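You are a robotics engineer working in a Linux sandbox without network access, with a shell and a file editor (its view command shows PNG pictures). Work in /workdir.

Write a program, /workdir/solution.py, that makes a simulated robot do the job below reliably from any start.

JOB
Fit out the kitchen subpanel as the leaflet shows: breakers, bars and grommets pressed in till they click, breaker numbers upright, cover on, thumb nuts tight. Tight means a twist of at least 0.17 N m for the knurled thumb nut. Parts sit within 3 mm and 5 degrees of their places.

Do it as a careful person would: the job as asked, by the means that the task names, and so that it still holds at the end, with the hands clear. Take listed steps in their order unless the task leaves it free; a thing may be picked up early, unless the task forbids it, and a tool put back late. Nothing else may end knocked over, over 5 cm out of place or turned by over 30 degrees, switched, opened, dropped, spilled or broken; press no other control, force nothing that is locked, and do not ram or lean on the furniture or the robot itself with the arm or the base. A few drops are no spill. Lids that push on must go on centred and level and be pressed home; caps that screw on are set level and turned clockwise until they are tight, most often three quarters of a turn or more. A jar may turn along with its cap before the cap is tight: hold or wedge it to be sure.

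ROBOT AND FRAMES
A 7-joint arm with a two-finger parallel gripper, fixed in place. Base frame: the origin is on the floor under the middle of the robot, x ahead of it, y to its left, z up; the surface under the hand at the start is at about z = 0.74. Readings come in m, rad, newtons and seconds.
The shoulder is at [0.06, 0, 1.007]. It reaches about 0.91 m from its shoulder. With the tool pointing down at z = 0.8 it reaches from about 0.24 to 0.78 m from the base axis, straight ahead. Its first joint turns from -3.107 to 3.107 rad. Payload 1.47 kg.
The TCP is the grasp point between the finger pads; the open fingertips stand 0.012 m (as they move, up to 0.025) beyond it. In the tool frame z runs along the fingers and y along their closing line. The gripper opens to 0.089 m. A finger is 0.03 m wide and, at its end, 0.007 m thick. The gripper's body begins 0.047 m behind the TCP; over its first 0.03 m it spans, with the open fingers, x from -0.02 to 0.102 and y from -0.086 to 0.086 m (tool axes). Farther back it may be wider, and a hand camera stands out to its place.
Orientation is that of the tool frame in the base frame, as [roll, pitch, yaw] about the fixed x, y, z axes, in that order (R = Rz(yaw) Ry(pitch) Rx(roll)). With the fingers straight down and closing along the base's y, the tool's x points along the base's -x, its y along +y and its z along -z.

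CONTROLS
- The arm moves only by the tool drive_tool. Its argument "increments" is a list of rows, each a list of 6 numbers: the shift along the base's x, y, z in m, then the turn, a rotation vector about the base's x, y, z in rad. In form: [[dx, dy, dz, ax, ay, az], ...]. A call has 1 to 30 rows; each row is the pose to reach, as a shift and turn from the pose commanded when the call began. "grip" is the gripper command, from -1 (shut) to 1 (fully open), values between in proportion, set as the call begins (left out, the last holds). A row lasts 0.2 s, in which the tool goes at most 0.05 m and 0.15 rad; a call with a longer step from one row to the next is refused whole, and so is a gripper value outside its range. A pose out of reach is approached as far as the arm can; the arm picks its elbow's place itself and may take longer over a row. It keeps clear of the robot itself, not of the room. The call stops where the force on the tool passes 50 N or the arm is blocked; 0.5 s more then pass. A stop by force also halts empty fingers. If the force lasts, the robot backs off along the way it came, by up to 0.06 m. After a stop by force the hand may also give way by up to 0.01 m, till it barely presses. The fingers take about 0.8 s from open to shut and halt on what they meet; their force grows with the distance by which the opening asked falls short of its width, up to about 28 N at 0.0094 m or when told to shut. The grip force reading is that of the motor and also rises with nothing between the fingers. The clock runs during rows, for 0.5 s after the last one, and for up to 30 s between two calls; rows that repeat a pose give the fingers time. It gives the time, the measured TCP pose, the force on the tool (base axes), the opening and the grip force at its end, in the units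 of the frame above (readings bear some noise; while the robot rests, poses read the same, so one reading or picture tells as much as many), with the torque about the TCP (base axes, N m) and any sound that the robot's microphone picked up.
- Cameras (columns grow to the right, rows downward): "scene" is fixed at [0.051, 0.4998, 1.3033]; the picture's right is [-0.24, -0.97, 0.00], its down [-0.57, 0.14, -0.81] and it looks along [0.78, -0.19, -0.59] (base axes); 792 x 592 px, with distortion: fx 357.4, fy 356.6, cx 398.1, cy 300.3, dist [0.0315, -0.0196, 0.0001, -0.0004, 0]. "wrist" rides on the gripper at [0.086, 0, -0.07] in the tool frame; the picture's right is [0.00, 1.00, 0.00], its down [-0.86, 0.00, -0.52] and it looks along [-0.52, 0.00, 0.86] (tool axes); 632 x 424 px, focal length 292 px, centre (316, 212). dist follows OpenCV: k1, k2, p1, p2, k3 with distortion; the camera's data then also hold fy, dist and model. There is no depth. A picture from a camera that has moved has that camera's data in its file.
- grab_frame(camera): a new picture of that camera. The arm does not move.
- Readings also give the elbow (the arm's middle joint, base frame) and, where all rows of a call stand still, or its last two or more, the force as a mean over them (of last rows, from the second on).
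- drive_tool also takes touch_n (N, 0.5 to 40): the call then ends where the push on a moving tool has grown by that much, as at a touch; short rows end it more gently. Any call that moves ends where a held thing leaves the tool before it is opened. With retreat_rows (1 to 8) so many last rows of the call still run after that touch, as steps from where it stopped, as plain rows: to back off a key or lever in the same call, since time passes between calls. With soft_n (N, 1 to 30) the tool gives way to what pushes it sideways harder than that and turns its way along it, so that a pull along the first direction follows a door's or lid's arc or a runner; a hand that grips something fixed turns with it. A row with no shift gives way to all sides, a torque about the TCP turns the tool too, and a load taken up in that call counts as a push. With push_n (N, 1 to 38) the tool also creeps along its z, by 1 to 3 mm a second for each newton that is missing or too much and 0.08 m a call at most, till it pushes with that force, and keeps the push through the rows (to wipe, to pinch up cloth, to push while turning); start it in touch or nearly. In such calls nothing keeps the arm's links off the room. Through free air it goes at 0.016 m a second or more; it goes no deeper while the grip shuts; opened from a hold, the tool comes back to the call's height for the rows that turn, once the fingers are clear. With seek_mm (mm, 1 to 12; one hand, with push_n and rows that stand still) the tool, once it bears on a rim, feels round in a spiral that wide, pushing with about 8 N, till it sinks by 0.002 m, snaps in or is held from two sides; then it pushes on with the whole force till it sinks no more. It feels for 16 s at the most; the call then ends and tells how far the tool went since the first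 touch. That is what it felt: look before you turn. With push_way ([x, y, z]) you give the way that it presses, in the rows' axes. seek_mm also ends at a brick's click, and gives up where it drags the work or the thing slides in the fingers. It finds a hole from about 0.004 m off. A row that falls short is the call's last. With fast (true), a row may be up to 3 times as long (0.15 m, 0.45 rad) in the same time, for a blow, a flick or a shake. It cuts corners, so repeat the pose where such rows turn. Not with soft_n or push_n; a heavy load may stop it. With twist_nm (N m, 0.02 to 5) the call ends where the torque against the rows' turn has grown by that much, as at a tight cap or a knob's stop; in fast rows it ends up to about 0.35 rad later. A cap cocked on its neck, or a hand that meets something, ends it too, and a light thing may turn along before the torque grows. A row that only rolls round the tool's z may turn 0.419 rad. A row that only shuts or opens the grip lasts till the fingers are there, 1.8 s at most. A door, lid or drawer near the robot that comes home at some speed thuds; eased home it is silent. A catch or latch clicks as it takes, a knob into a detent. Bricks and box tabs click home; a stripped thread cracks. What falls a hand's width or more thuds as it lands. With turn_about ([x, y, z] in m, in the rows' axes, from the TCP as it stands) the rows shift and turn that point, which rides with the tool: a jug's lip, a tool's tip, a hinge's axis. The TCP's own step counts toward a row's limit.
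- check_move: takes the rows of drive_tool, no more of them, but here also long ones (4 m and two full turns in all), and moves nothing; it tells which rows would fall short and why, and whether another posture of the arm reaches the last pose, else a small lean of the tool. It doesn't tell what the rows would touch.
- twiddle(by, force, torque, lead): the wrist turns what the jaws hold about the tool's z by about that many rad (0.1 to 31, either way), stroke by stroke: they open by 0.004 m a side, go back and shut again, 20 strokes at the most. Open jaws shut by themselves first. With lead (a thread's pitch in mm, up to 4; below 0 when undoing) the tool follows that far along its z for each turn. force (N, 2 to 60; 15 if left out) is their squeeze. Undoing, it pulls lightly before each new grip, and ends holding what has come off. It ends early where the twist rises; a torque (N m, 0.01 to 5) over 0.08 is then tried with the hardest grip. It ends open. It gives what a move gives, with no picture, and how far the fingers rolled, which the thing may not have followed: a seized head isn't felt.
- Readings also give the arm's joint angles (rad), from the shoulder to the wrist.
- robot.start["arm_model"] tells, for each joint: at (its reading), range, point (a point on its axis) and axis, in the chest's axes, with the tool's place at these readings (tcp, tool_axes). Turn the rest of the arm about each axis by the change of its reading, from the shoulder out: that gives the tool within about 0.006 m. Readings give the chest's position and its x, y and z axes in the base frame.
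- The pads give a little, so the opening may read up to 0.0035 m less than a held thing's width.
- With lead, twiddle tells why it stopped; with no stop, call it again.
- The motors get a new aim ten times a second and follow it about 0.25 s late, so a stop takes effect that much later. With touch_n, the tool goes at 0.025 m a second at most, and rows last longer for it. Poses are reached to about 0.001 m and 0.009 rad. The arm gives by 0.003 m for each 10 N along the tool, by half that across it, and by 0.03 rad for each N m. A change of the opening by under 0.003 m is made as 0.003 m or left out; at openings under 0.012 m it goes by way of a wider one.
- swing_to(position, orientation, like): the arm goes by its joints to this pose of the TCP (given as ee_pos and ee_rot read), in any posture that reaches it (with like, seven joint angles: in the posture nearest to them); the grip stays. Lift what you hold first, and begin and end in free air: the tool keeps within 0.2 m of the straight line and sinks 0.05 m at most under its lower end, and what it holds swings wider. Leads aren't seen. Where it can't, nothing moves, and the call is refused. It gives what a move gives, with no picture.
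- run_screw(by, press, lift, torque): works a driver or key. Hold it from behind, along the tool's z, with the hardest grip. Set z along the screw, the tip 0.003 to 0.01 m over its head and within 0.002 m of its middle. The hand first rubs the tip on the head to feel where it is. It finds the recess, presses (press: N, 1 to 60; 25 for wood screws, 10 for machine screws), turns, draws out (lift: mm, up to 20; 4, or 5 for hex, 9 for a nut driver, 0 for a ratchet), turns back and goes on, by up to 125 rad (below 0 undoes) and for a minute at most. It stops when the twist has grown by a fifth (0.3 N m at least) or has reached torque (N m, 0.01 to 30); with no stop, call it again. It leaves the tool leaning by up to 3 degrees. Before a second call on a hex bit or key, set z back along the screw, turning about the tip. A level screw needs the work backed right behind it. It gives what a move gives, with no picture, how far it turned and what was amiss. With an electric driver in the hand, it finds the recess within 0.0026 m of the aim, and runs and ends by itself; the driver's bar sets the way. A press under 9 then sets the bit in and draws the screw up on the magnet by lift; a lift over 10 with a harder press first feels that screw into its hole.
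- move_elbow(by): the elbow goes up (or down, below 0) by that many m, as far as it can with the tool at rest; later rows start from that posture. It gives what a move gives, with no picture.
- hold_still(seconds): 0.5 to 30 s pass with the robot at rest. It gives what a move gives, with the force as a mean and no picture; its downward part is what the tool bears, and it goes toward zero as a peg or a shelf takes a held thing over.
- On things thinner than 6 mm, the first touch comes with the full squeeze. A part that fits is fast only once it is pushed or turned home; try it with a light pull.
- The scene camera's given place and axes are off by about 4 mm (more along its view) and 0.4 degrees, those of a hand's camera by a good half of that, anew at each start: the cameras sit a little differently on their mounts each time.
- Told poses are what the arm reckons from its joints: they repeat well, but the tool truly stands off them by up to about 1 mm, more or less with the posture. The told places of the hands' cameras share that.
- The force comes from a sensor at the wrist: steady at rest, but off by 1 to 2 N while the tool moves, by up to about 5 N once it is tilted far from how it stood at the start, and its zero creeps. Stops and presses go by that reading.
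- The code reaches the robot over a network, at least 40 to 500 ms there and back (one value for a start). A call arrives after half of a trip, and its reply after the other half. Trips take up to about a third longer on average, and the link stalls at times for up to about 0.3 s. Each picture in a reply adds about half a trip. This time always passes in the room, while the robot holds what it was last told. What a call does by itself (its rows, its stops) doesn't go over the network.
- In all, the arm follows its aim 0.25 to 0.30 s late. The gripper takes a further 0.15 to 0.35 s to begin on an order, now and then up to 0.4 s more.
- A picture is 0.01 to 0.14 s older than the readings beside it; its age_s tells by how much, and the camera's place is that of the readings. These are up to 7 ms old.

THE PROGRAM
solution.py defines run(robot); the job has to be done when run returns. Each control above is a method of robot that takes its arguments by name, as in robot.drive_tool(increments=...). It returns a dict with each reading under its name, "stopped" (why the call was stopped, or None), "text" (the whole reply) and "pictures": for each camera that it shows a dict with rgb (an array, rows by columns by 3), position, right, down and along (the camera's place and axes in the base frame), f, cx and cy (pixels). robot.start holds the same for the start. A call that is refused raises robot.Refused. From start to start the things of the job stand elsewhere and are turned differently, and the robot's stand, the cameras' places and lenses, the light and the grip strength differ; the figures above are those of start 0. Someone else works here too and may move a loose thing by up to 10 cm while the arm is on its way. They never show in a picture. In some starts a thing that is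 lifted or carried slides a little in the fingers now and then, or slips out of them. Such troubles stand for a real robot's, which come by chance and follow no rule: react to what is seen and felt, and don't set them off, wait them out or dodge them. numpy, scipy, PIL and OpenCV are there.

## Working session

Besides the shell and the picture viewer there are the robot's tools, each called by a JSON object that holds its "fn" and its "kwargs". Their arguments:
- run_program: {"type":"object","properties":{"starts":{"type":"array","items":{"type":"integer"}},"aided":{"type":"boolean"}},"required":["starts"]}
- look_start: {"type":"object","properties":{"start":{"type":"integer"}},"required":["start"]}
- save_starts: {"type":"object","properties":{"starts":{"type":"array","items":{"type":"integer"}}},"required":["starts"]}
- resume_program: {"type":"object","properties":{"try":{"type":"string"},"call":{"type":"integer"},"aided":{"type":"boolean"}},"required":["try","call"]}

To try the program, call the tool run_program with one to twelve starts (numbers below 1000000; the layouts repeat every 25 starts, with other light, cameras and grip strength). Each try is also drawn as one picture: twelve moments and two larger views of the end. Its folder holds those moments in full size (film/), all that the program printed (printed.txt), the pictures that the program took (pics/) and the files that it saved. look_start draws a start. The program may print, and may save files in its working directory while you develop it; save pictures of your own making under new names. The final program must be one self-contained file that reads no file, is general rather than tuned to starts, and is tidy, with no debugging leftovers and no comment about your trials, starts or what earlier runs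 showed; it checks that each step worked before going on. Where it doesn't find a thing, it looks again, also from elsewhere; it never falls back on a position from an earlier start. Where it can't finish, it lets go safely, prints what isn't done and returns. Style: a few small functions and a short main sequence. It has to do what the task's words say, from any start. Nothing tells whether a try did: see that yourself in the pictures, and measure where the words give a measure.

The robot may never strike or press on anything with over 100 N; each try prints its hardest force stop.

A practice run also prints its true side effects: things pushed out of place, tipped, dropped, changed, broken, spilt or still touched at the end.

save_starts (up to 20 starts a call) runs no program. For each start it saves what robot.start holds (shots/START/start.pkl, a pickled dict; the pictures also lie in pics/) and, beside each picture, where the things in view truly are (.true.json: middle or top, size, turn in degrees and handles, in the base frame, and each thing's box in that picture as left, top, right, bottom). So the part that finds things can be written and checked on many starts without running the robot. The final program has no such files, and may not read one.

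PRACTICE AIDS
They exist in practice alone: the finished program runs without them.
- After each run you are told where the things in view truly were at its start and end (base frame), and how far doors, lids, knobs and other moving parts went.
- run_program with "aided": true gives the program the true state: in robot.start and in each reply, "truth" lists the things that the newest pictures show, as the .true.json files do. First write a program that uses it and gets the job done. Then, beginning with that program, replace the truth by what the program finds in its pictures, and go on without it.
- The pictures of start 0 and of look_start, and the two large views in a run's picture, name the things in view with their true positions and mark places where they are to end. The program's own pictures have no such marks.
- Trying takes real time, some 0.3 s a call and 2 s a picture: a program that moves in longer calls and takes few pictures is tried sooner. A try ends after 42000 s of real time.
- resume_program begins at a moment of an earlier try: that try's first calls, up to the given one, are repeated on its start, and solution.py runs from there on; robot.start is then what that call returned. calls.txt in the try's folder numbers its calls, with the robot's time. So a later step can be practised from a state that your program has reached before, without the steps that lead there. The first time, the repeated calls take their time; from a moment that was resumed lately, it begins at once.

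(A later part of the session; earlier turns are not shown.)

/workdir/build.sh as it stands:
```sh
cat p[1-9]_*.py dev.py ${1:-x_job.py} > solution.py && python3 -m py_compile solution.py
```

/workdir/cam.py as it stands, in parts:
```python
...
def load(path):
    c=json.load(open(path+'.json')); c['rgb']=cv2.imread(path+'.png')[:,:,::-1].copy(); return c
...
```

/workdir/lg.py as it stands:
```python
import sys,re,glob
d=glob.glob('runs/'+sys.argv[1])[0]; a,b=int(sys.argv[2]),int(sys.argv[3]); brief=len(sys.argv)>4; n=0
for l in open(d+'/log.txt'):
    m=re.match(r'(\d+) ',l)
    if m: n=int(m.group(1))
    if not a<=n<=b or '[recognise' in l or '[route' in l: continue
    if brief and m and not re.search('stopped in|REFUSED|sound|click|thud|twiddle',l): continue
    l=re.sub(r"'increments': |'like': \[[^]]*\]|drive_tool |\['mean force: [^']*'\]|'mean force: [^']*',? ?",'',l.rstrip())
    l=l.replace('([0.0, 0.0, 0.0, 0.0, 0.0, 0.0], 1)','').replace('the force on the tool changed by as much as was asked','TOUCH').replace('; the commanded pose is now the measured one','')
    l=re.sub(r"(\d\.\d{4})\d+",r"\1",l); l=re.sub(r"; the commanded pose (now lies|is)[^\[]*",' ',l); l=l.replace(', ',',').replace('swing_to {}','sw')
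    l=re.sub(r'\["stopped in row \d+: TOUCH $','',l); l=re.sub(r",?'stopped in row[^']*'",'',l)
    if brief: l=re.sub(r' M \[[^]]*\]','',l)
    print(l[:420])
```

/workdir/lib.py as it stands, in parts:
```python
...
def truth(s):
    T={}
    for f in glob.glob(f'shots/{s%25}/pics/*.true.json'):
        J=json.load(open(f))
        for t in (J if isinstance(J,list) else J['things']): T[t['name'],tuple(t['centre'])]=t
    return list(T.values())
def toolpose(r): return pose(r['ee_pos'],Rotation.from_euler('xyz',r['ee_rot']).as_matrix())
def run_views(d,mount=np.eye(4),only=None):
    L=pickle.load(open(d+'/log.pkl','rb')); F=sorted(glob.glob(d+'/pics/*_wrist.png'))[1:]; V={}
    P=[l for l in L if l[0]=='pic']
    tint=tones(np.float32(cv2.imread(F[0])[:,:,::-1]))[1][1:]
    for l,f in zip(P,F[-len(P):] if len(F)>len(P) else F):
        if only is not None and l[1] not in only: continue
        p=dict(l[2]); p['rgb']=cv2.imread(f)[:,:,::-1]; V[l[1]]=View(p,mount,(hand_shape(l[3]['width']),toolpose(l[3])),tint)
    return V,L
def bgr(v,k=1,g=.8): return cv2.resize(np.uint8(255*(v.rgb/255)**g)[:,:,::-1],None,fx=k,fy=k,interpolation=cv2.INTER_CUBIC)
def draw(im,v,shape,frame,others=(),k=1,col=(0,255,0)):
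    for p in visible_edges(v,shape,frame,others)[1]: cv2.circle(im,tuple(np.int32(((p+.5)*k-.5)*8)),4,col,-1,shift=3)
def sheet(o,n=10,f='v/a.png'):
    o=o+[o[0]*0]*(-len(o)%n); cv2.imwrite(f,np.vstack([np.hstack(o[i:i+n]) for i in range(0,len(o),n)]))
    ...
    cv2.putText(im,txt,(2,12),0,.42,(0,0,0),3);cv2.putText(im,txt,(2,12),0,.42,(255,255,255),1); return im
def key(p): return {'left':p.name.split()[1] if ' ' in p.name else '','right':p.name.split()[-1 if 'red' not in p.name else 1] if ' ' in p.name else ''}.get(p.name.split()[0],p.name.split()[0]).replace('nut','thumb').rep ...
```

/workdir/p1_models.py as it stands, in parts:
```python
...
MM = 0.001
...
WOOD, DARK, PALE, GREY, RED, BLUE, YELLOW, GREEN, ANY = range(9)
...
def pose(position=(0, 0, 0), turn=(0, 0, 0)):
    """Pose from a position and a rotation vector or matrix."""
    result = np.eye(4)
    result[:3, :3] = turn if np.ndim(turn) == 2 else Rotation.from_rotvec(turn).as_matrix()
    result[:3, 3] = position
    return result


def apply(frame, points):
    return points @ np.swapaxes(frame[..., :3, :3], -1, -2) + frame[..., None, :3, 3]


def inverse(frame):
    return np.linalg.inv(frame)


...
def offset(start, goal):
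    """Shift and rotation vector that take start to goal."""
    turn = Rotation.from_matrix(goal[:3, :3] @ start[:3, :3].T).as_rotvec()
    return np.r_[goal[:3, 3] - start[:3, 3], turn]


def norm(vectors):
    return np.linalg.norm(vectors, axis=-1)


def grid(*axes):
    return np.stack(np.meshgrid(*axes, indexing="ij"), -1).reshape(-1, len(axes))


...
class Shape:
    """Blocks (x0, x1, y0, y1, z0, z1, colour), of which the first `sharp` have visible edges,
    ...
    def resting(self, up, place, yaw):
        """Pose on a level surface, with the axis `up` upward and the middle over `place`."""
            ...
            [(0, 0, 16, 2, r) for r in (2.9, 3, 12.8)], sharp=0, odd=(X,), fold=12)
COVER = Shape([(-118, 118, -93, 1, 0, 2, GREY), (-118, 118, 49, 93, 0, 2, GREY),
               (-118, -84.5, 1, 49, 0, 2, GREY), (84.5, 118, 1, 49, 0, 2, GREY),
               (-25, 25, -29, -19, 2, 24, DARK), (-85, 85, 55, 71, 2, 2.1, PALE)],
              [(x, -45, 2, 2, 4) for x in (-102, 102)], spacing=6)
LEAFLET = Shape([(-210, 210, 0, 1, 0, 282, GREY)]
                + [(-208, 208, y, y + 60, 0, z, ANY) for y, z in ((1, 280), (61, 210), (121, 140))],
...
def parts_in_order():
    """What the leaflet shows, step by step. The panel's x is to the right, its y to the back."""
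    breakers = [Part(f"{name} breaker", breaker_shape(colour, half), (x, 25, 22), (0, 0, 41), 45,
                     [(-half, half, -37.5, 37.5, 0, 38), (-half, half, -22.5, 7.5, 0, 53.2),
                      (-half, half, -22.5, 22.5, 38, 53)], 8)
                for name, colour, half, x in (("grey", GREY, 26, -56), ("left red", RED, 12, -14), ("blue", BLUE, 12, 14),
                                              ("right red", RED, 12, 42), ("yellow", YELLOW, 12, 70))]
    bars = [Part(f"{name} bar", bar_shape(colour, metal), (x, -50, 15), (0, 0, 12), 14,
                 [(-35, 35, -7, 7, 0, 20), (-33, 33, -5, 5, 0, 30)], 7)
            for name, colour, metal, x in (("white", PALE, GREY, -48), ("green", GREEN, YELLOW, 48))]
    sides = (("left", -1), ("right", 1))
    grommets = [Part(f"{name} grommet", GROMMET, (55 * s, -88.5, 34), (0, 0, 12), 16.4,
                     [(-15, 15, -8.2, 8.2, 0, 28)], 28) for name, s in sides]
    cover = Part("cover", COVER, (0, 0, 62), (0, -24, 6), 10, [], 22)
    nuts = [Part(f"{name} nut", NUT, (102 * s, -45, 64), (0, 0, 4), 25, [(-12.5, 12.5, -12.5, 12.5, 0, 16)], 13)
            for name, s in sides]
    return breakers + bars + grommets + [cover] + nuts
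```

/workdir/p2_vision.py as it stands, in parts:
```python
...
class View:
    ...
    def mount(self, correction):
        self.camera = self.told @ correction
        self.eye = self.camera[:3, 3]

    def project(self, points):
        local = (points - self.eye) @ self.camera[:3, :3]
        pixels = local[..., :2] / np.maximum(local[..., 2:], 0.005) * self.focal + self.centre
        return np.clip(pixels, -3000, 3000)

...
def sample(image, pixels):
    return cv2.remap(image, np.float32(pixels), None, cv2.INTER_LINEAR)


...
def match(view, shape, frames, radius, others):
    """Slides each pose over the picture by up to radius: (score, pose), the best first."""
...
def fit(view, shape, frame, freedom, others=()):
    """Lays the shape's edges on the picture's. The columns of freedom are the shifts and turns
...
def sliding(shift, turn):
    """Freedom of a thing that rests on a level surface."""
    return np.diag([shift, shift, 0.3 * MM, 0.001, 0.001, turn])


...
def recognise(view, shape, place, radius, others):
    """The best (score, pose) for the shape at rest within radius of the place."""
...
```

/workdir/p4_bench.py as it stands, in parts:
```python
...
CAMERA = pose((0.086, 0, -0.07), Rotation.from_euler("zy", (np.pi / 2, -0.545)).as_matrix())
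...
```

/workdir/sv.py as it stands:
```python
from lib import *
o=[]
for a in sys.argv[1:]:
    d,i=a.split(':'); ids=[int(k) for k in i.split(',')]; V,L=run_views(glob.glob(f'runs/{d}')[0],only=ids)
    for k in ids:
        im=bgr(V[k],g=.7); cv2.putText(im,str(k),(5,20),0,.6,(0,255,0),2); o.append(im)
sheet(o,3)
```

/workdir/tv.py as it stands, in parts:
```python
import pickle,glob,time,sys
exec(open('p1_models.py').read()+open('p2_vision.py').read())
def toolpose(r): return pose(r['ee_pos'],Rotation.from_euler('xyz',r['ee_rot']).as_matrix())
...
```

View /workdir/v/a.png

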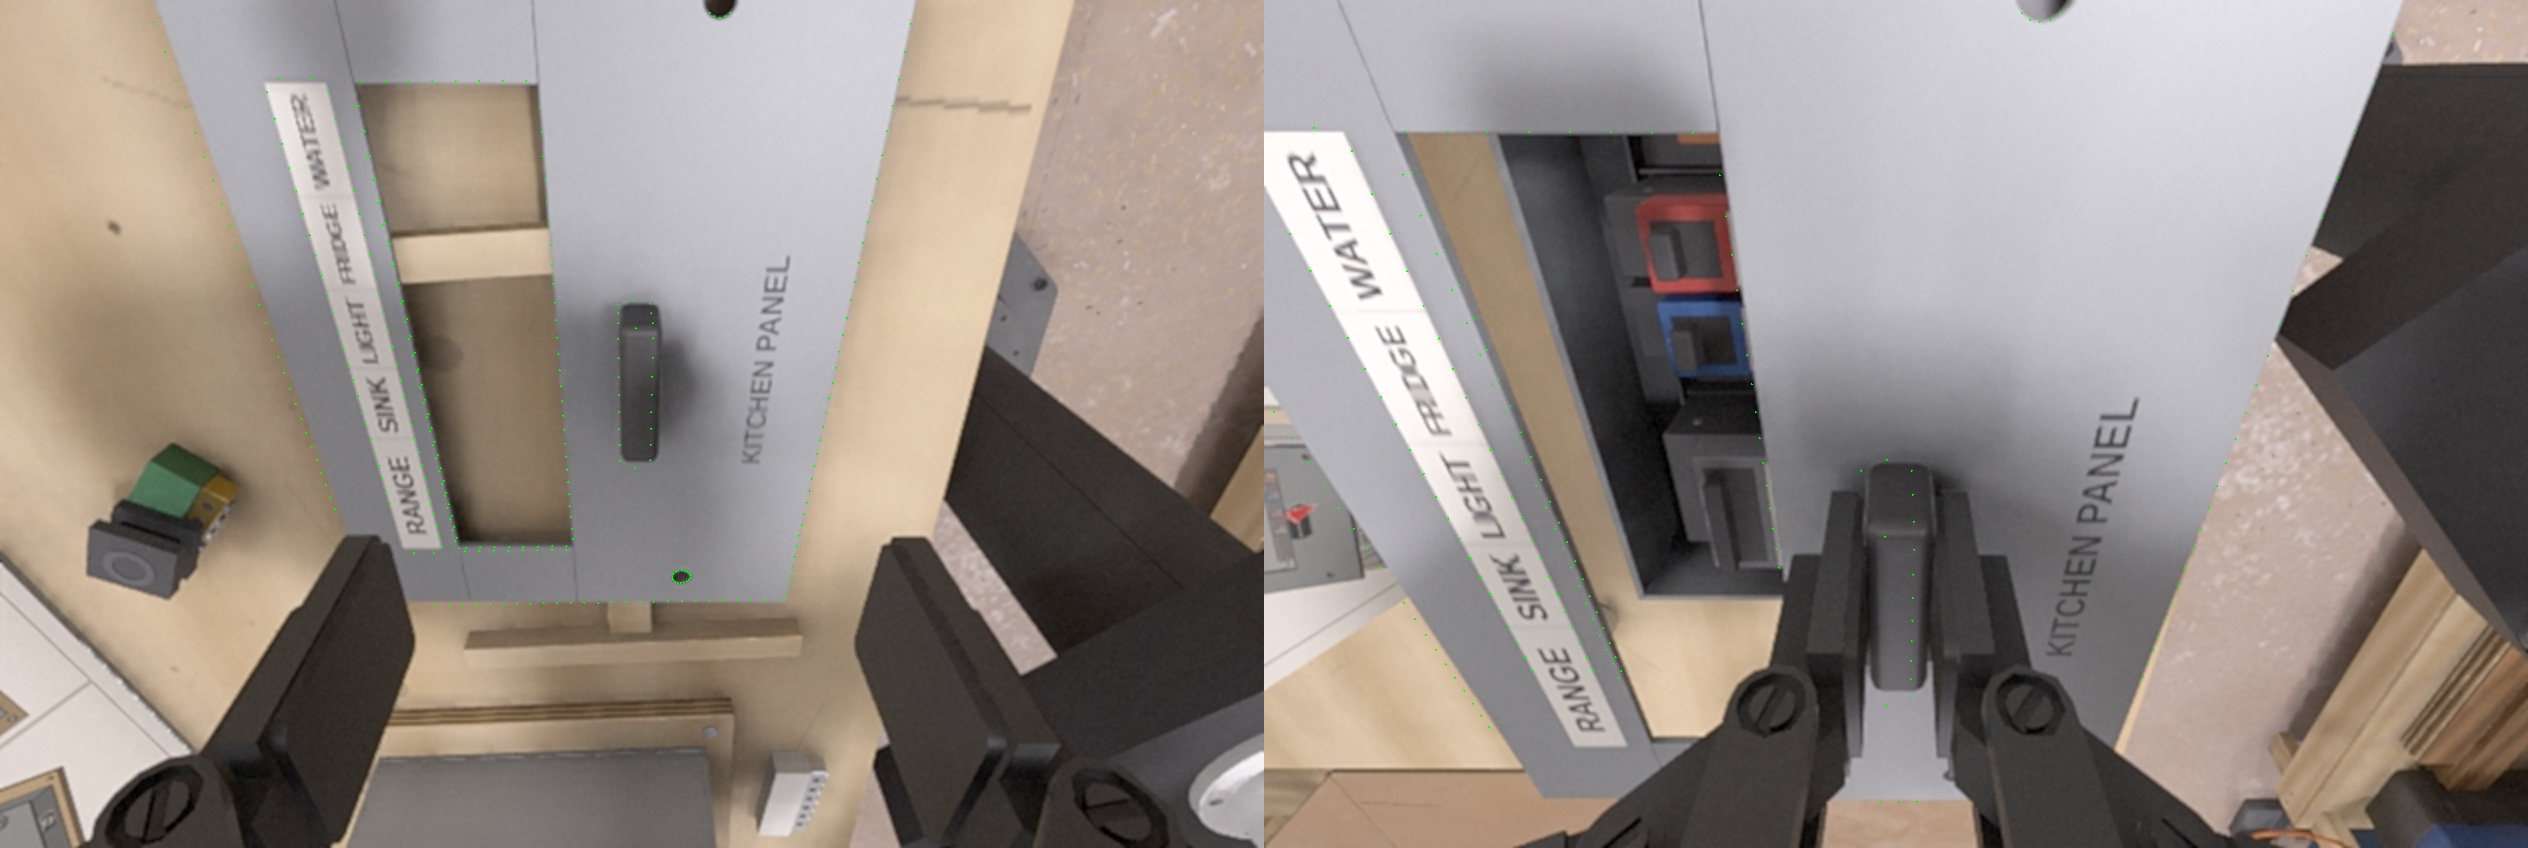

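```bash
cd /workdir && cat > t10.py <<'E'
from lib import *
xs=np.arange(-130,130.01,.25); ys=np.arange(105,-105.01,-.25)
acc={2:0,24:0}; w={2:0,24:0}
for s in (0,4,5,7,8,11,12,13):
    V,L=run_views(f'runs/010_start{s}'); _,panel,mount,leaf,frames=[l for l in L if l[0]=='state'][0]; v=list(V.values())[5]; v.mount(mount)
    f=frames[9]; t=[x for x in truth(s) if 'panel cover' in x['name']][0]
    print(s,((inverse(panel)@f)[:3,3]*1e3).round(1),((f[:2,3]-t['centre'][:2])@panel[:2,:2]*1e3).round(1),(apply(inverse(f),v.eye[None])*1e3).round())
    for z in acc:
        P=apply(f,grid(ys,xs,[z])[:,[1,0,2]]*MM).reshape(len(ys),len(xs),3); px=v.project(P); m=(sample(v.free,px)>.99)[...,None]
        acc[z]=acc[z]+cv2.remap(v.rgb,np.float32(px),None,cv2.INTER_CUBIC)*m; w[z]=w[z]+m
A={z:acc[z]/np.maximum(w[z],1) for z in acc}
def edges(prof,ax):
    g=norm(np.gradient(prof,axis=0)); k=[i for i in range(6,len(g)-6) if g[i]==g[i-6:i+7].max() and g[i]>.9]
    return [(float(ax[i]),round(float(g[i]),1)) for i in k]
def rows(a,b): return (ys>a)&(ys<b)
def cols(a,b): return (xs>a)&(xs<b)
print('Y at x40..70',edges(A[2][:,cols(40,70)].mean(1),ys))
print('Y at x-70..-40',edges(A[2][:,cols(-70,-40)].mean(1),ys))
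print('X window',edges(A[2][rows(10,40)].mean(0),xs))
print('X label',edges(A[2][rows(57,69)].mean(0),xs))
print('X hole',edges(A[2][rows(-46,-44)].mean(0),xs)); print('Y hole',edges(A[2][:,cols(101,103)].mean(1),ys))
print('handle Y',edges(A[24][:,cols(-15,15)].mean(1),ys)); print('handle base Y',edges(A[2][:,cols(-15,15)].mean(1),ys)); print('handle X',edges(A[24][rows(-28,-22)].mean(0),xs))
sheet([np.uint8(np.clip(A[z],0,255))[:,:,::-1].copy() for z in A],2)
E
python3 t10.py
```

```text
0 [288.3 -54.7  12.3] [-0.2  0.3] [[ 14.  33. 359.]]
4 [288.2 -54.9  12.3] [0.6 0.6] [[ 14.  40. 362.]]
5 [288.  -54.2  12.2] [0.  0.1] [[ 11.  33. 359.]]
7 [288.  -54.5  12.1] [1.  0.6] [[ 13.  34. 355.]]
8 [288.3 -54.2  12.3] [1.4 1.1] [[ 11.  34. 359.]]
11 [288.2 -54.6  12.2] [0.3 0.7] [[ 12.  35. 355.]]
12 [287.9 -55.1  12.3] [-0.2 -1.2] [[ 11.  32. 358.]]
13 [288.5 -54.3  12.2] [ 0.5 -0.5] [[ 13.  33. 359.]]
Y at x40..70 [(92.5, 7.8), (71.5, 19.4), (66.0, 19.0), (61.5, 17.9), (55.5, 20.8), (48.5, 13.1), (42.75, 1.8), (40.25, 1.8), (9.75, 7.6), (3.0, 4.0), (0.0, 12.5), (-93.25, 6.7), (-99.75, 1.4)]
Y at x-70..-40 [(96.0, 5.0), (92.5, 11.5), (71.75, 21.2), (67.25, 21.0), (64.0, 6.4), (60.0, 21.7), (55.5, 22.0), (48.75, 11.8), (39.25, 1.5), (16.0, 1.1), (9.5, 7.1), (4.0, 4.1), (0.25, 11.5), (-93.25, 8.8), (-101.0, 1.2)]
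X window [(-118.0, 5.2), (-84.0, 20.5), (-80.0, 2.6), (77.75, 1.3), (81.0, 4.5), (84.0, 19.3), (117.75, 5.1)]
X label [(-118.0, 2.8), (-84.5, 23.2), (-76.25, 12.1), (-71.25, 5.4), (-68.5, 5.7), (-65.5, 5.2), (-60.5, 2.7), (-58.0, 3.4), (-55.5, 5.9), (-51.0, 2.9), (-47.25, 4.0), (-44.75, 2.1), (-42.5, 3.2), (-39.25, 2.5), (-36.75, 5.4), (-25.75, 4.2), (-18.75, 2.3), (-16.25, 2.0), (-11.0, 1.0), (-8.0, 1.3), (-2.75, 4.2), (2.5, 4.9), (5.25, 3.4), (8.0, 5.0), (10.5, 3.0), (15.25, 1.7), (23.5, 5.1), (31.75, 1.7), (34.75, 2.5), (36.75, 1.8), (42.25, 1.4), (46.5, 1.1), (50.25, 3.0), (53.25, 4.3), (58.75, 3.2), (63.5, 1.5), (67.0, 1.9), (70.0, 2.6), (74.5, 1.4), (77.75, 1.5), (81.75, 5.5), (84.5, 21.7), (117.75, 3.6), (124.5, 0.9)]
X hole [(-125.0, 2.8), (-118.25, 4.6), (-106.0, 29.1), (-101.5, 27.3), (-97.5, 5.7), (97.75, 9.6), (101.5, 26.0), (106.0, 28.7), (118.25, 8.9), (124.0, 1.1), (126.5, 1.2)]
Y hole [(95.5, 3.3), (92.5, 8.1), (47.5, 3.8), (-0.5, 9.0), (-41.75, 22.3), (-50.0, 22.0), (-93.0, 5.2), (-100.75, 1.5)]
handle Y [(92.75, 1.9), (89.0, 7.0), (69.25, 20.4), (64.75, 14.8), (61.75, 1.5), (59.0, 18.3), (54.25, 21.4), (47.75, 11.3), (39.75, 2.2), (35.25, 1.1), (11.25, 6.6), (5.5, 5.6), (2.25, 10.2), (-11.75, 5.6), (-17.25, 7.3), (-22.5, 6.9), (-32.25, 19.2), (-39.0, 1.0), (-42.75, 0.9), (-59.25, 10.7), (-63.25, 5.7), (-65.75, 10.4), (-85.25, 8.3), (-91.75, 1.5), (-96.25, 1.0)]
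handle base Y [(96.75, 1.8), (92.5, 6.9), (71.5, 19.6), (66.75, 13.5), (60.75, 17.7), (55.5, 20.4), (48.75, 10.8), (42.75, 1.7), (40.25, 2.1), (35.25, 1.0), (9.75, 6.5), (3.75, 5.2), (0.25, 9.7), (-14.75, 5.2), (-20.75, 7.1), (-26.25, 6.4), (-36.75, 18.3), (-44.0, 0.9), (-65.5, 10.2), (-69.75, 5.8), (-72.25, 9.9), (-93.25, 7.7), (-100.0, 1.4)]
handle X [(-127.25, 1.6), (-121.25, 1.9), (-110.0, 6.3), (-24.5, 25.0), (24.75, 25.8), (111.5, 8.3), (117.5, 1.1), (120.5, 1.1), (127.75, 1.3)]
```

View /workdir/v/a.png

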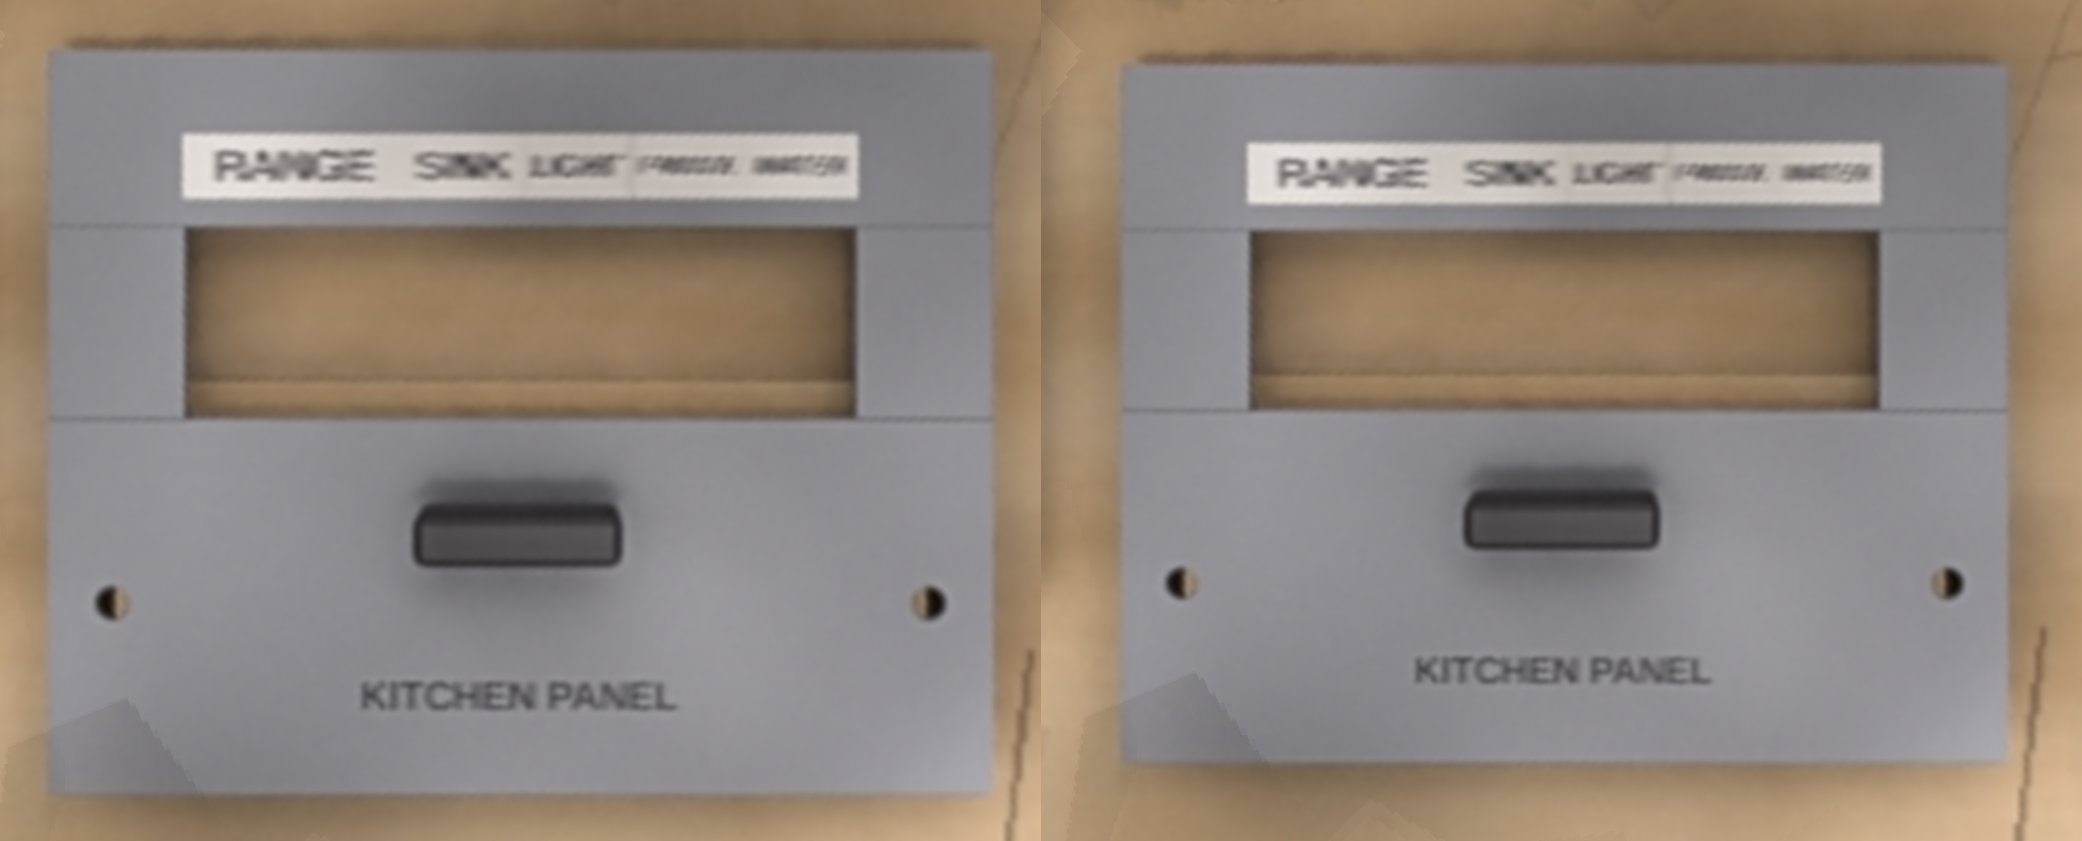

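```bash
cd /workdir && python3 - <<'E'
s=open('p1_models.py').read()
old=s[s.index('COVER = Shape('):s.index('LEAFLET = Shape')]
new='''COVER = Shape([(-118, 118, -93, 0.8, 0, 2, GREY), (-118, 118, 49.2, 93, 0, 2, GREY),
               (-118, -84, 0.8, 49.2, 0, 2, GREY), (84, 118, 0.8, 49.2, 0, 2, GREY),
               (-84.2, 84.2, 56, 72, 2, 2.1, PALE), (-24.6, 24.6, -31.7, -20.3, 2, 23.5, DARK)],
              [(x, -45, 2, 2, 4.1) for x in (-102, 102)], spacing=4)
'''
s=s.replace(old,new).replace('(0, -24, 6), 10, [], 22)','(0, -26, 6), 12, [], 22)')
open('p1_models.py','w').write(s)
E
cat > t9.py <<'E'
from lib import *
K=[452,458,461,464,467,476,496]
V,L=run_views('runs/011_start1',only=K); _,panel,mount,leaf,frames=[l for l in L if l[0]=='state'][0]
for v in V.values(): v.mount(mount)
P={l[1]:l for l in L if l[0]=='pic'}
o=[]
for k in K:
    v=V[k]; tool=toolpose(P[k][3]); t=[x for x in P[k][4] if 'panel cover' in x['name']][0]
    f=pose(t['centre'],Z*np.radians(t['yaw']))@pose(-12*MM*Z); tr=((inverse(panel)@f)[:3,3]*1e3).round(1)
    for it in range(3):
        sc,f=fit(v,COVER,f,np.diag([2e-3,2e-3,2e-3,.02,.02,.01])); g=inverse(panel)@f
        print(k,tr,t['tilt'],round(sc,2),(g[:3,3]*1e3).round(1),(Rotation.from_matrix(g[:3,:3]).as_rotvec()*1e3).round(),'tool in cover',((inverse(f)@tool)[:3,3]*1e3).round(1))
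    im=bgr(v,1.6,.7); draw(im,v,COVER,f,k=1.6); o.append(im)
sheet(o[:4],2)
E
python3 t9.py
```

```text
452 [345.  -40.8  10.2] 2 0.68 [344.  -40.1  11. ] [ -2. -36. -63.] tool in cover [  5.2 -24.5 112.3]
452 [345.  -40.8  10.2] 2 0.68 [344.  -40.1  11. ] [ -2. -36. -63.] tool in cover [  5.2 -24.5 112.3]
452 [345.  -40.8  10.2] 2 0.68 [344.  -40.1  11. ] [ -2. -36. -63.] tool in cover [  5.2 -24.5 112.3]
458 [ -5.6   1.8 139.5] 2 0.61 [ -6.5   2.1 141.1] [  1. -38.  -4.] tool in cover [  6.7 -26.6  31.8]
458 [ -5.6   1.8 139.5] 2 0.61 [ -6.5   2.1 141.1] [  1. -38.  -4.] tool in cover [  6.7 -26.6  31.8]
458 [ -5.6   1.8 139.5] 2 0.61 [ -6.5   2.1 141.1] [  1. -38.  -4.] tool in cover [  6.7 -26.6  31.8]
461 [-4.9  1.  85.5] 0 0.63 [-6.6  1.9 86.5] [  1.  -6. -12.] tool in cover [  7.7 -26.4  31.7]
461 [-4.9  1.  85.5] 0 0.62 [-6.6  1.9 86.5] [  1.  -6. -11.] tool in cover [  7.6 -26.4  31.7]
461 [-4.9  1.  85.5] 0 0.62 [-6.6  1.9 86.5] [  1.  -6. -11.] tool in cover [  7.6 -26.4  31.7]
464 [-2.8  0.2 75.5] 1 0.63 [-4.7  0.4 77. ] [-19.  -1.  11.] tool in cover [  7.5 -26.8  30.3]
464 [-2.8  0.2 75.5] 1 0.64 [-4.7  0.4 77. ] [-19.  -0.  11.] tool in cover [  7.5 -26.8  30.3]
464 [-2.8  0.2 75.5] 1 0.64 [-4.7  0.4 77. ] [-19.  -0.  11.] tool in cover [  7.5 -26.8  30.3]
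467 [-3.5 -0.5 75.5] 1 0.72 [-4.4 -0.1 77.1] [-26.  -2.  12.] tool in cover [  6.4 -30.4 107.3]
467 [-3.5 -0.5 75.5] 1 0.72 [-4.4 -0.1 77.1] [-27.  -2.  12.] tool in cover [  6.4 -30.5 107.3]
467 [-3.5 -0.5 75.5] 1 0.72 [-4.4 -0.1 77.1] [-27.  -2.  12.] tool in cover [  6.4 -30.5 107.3]
476 [-3.5 -0.5 75.5] 1 0.68 [-4.3 -0.9 76.5] [-24.  -0.  13.] tool in cover [-98.  -45.   95.3]
476 [-3.5 -0.5 75.5] 1 0.68 [-4.3 -0.9 76.5] [-24.  -1.  12.] tool in cover [-98.  -45.   95.3]
476 [-3.5 -0.5 75.5] 1 0.68 [-4.3 -0.9 76.5] [-24.  -1.  12.] tool in cover [-98.  -45.   95.3]
496 [-3.5 -0.5 75.5] 1 0.58 [-4.7 -0.9 75.1] [-37.  -6.  15.] tool in cover [106.8 -48.8  95.6]
496 [-3.5 -0.5 75.5] 1 0.59 [-4.7 -0.9 75.1] [-39.  -6.  15.] tool in cover [106.9 -48.9  95.5]
496 [-3.5 -0.5 75.5] 1 0.59 [-4.7 -0.9 75.1] [-39.  -6.  15.] tool in cover [106.9 -48.9  95.6]
```

View /workdir/v/a.png

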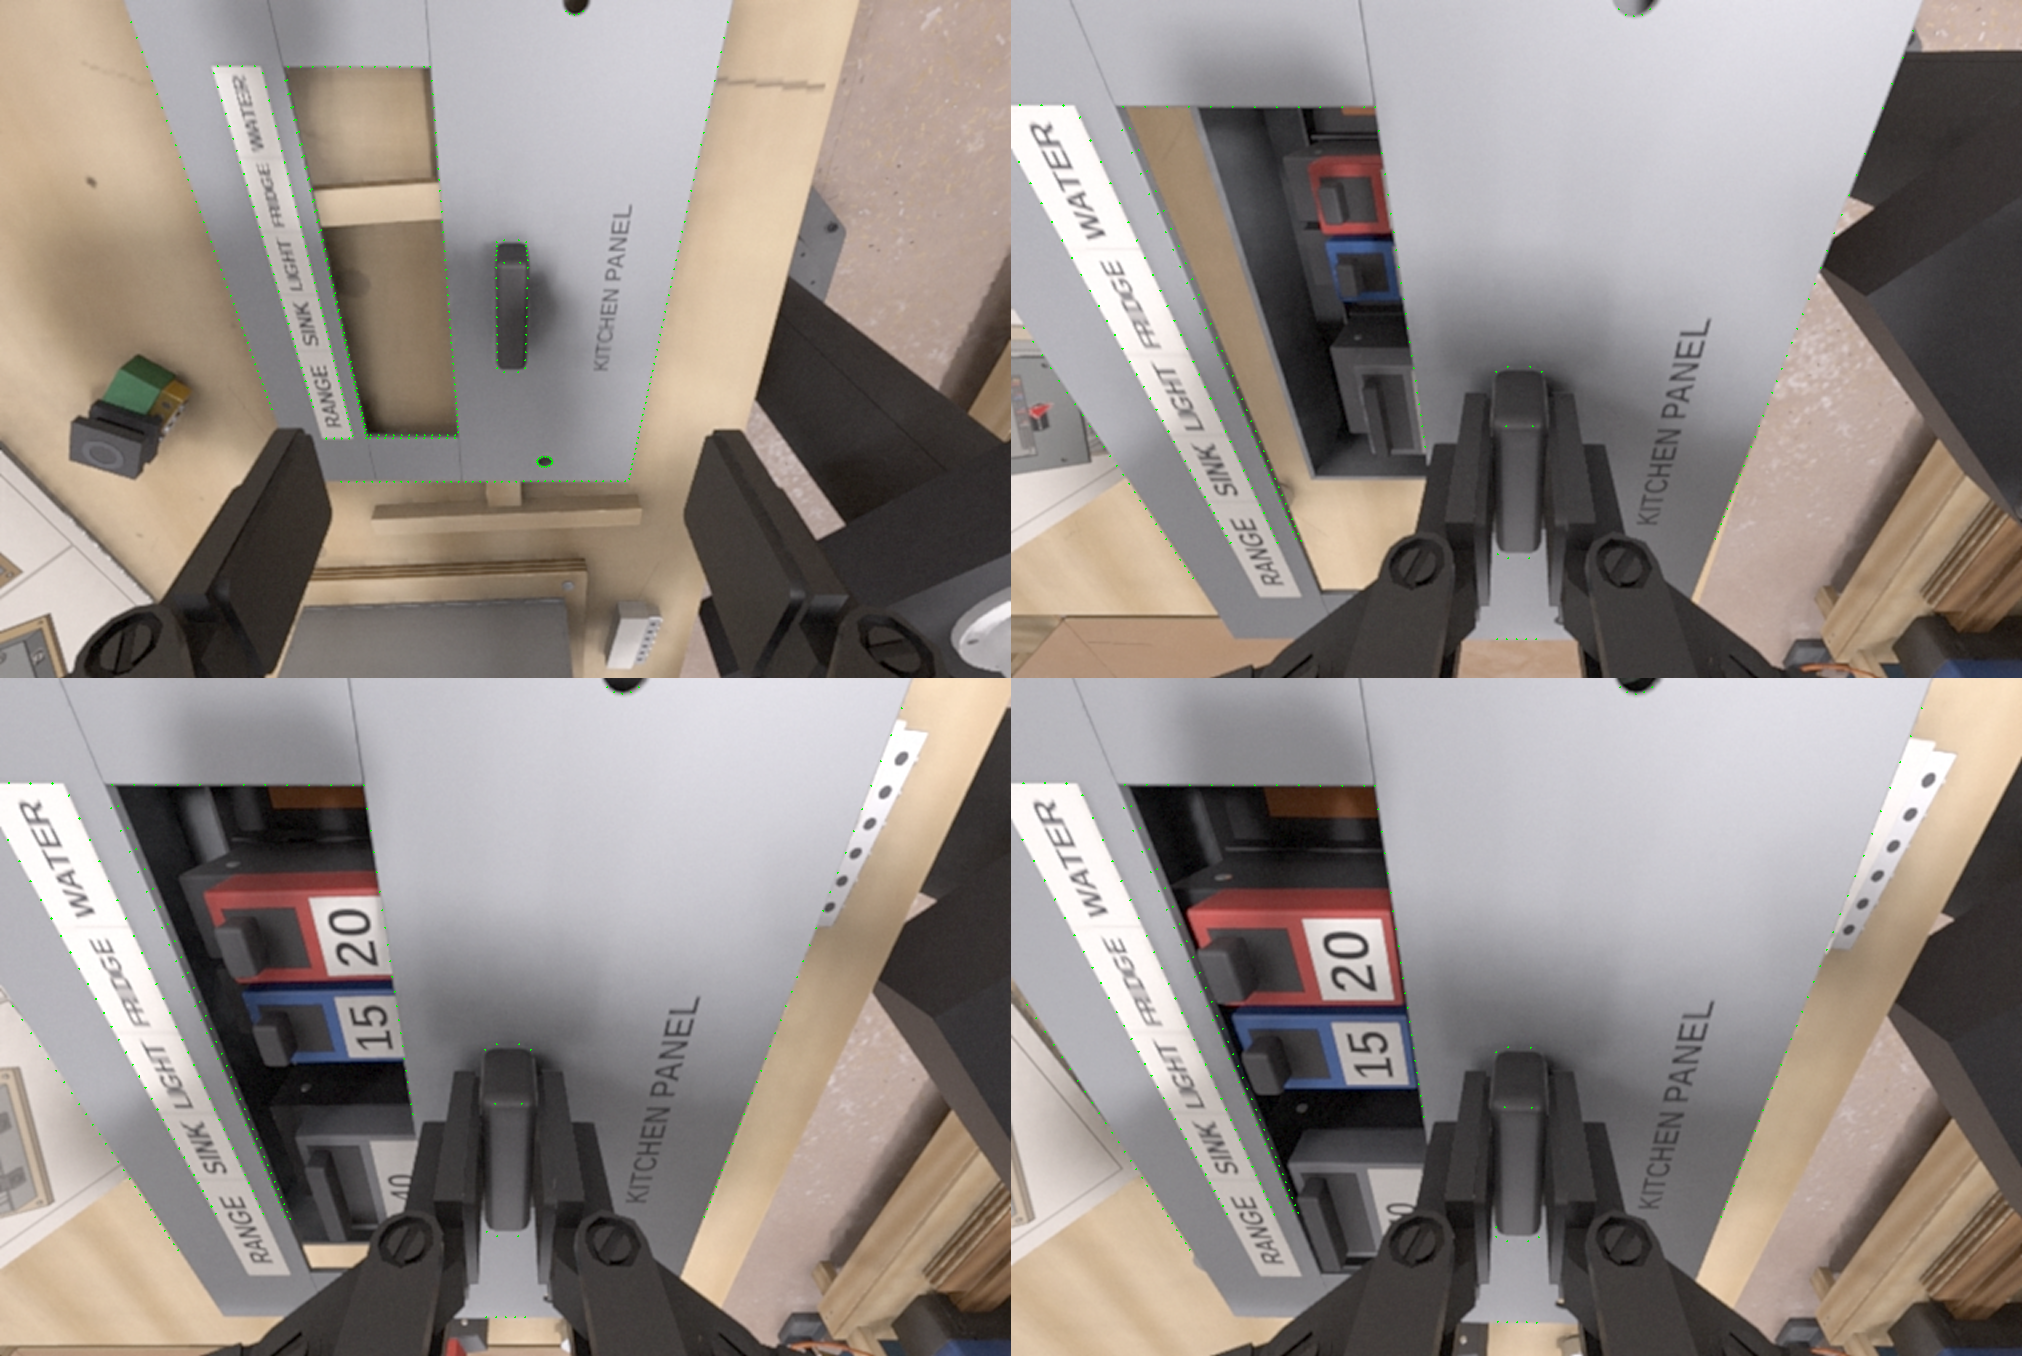

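```bash
cd /workdir && cat > t9.py <<'E'
from lib import *
K=[3,313,328,379,386,389,395,414,476,479,95,125]
V,L=run_views('runs/011_start1',only=K); _,panel,mount,leaf,frames=[l for l in L if l[0]=='state'][0]
for v in V.values(): v.mount(mount)
parts=parts_in_order(); sh=parts[6].shape
f=sh.resting(Y,np.array([.635,.245,panel[2,3]]),0)
for k in (313,328):
    s,fr=recognise(V[k],sh,np.array([.635,.245,panel[2,3]]),.015,[]); print(k,s,fit(V[k],sh,fr,sliding(.002,.05))[0],match(V[k],sh,[fr],0,[])[0][0])
o=[]
for k in K:
    im=bgr(V[k],g=.7); cv2.putText(im,str(k),(5,20),0,.6,(0,255,0),2); o.append(im)
sheet(o,3)
E
python3 t9.py
```

```text
313 0.45549037748402077 0.6586193755686289 0.2598429322242737
328 0.45814241771571823 0.6400454393584918 0.27830684185028076
```

View /workdir/v/a.png

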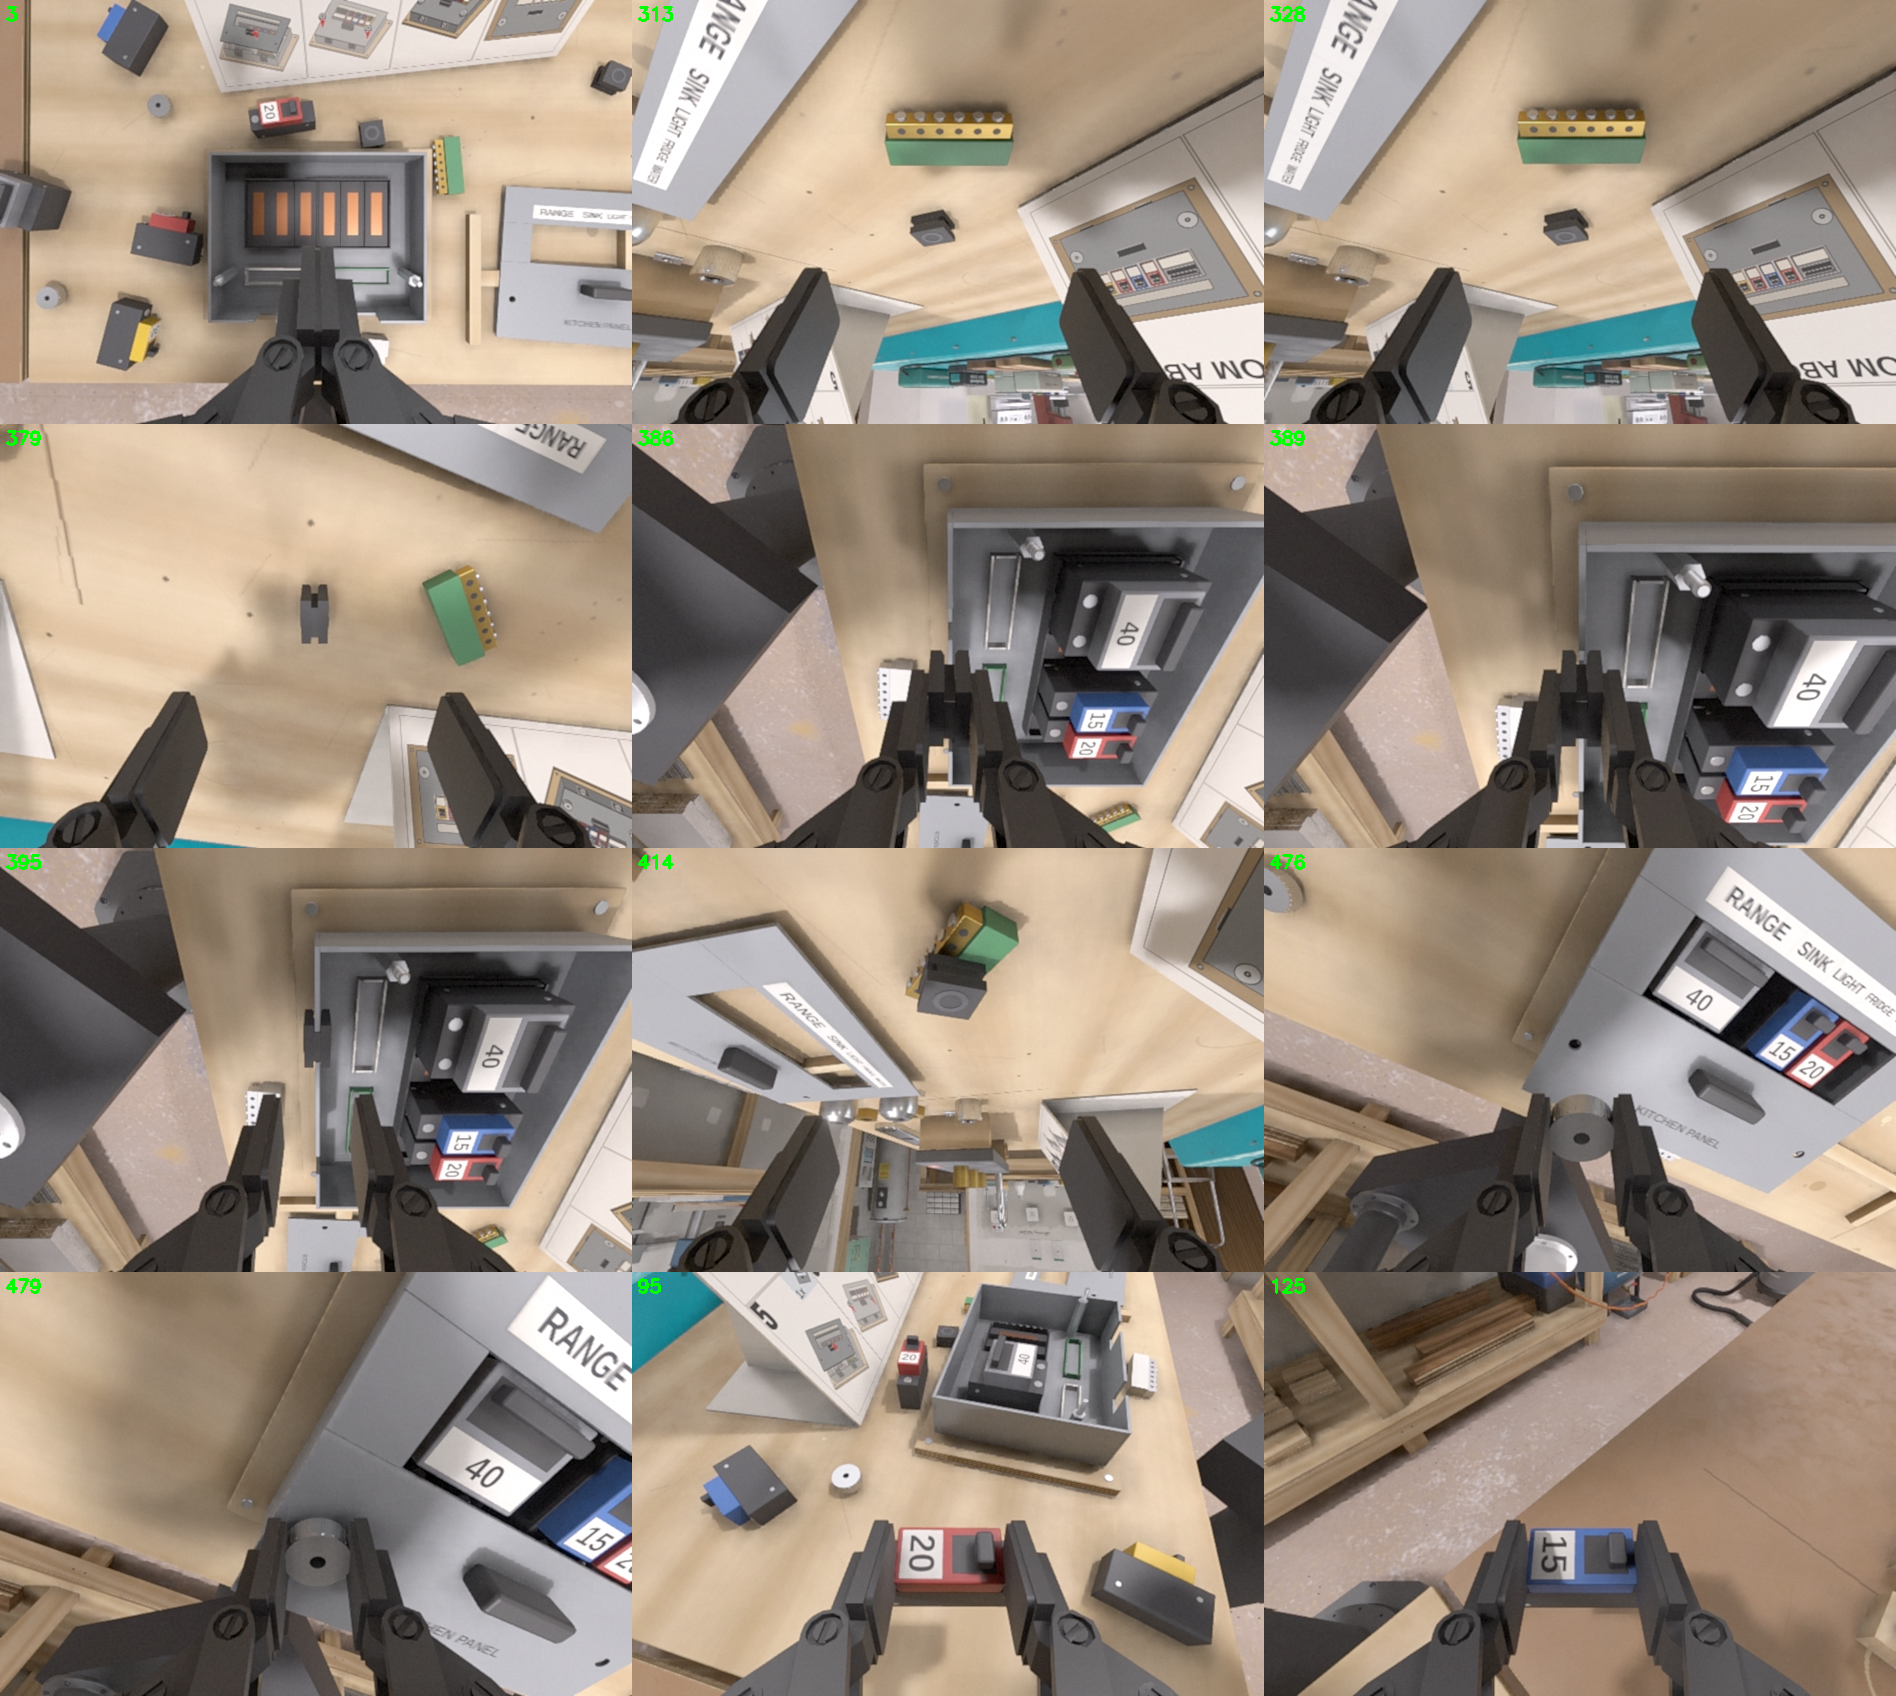

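```bash
cd /workdir && sed -n '18,30p' runs/011_start1/calls.txt | cut -c1-330
```

```text
18 46.0 s swing_to
19 48.6 s drive_tool
20 48.6 s grab_frame
21 50.4 s drive_tool
22 54.2 s drive_tool
23 56.1 s drive_tool
24 57.5 s drive_tool
25 61.1 s swing_to
26 61.1 s grab_frame
27 64.7 s drive_tool
28 65.6 s drive_tool
29 65.6 s grab_frame
30 69.4 s drive_tool
```

```bash
cd /workdir && cat > t9.py <<'E'
from lib import *
np.set_printoptions(precision=1,suppress=True,linewidth=200)
def told(p): return pose(p['position'],Rotation.from_matrix(np.column_stack([p[k] for k in ("right","down","along")])).as_matrix())
o=[]
for s in list(range(27))+[50]:
    st=pickle.load(open(f'shots/{s}/start.pkl','rb')); p=st['pictures']['wrist']
    o.append(np.r_[offset(CAMERA,inverse(toolpose(st))@told(p))*1e3,p['f'],p['cx'],p['cy'],p['rgb'].shape[:2]])
o=np.array(o); print(o.min(0),o.max(0))
L=pickle.load(open('runs/011_start1/log.pkl','rb')); d=[]
for l in L:
    if l[0]=='pic': d.append(np.r_[l[1],offset(toolpose(l[3]),told(l[2])@inverse(CAMERA))*1e3])
d=np.array(d); print(np.percentile(np.abs(d[:,1:]),[50,90,100],axis=0)); print([ (k,v) for k,v in L[0][2].items() if k not in('right','down','along')])
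E
python3 t9.py
```

```text
[ -0.9  -0.8  -0.8  -1.4  -1.3  -1.8 292.2 316.  212.  424.  632. ] [  0.4   0.6  -0.2   2.5   3.1   2.8 292.2 316.  212.  424.  632. ]
[[0.4 0.5 0.4 1.  0.9 1.1]
 [0.6 0.9 0.7 2.3 2.6 2.1]
 [1.1 1.3 1.1 4.5 3.4 3.1]]
[('position', array([0.4, 0.4, 1.1])), ('f', 292.2), ('cx', 316.0), ('cy', 212.0), ('age_s', 0.035)]
```

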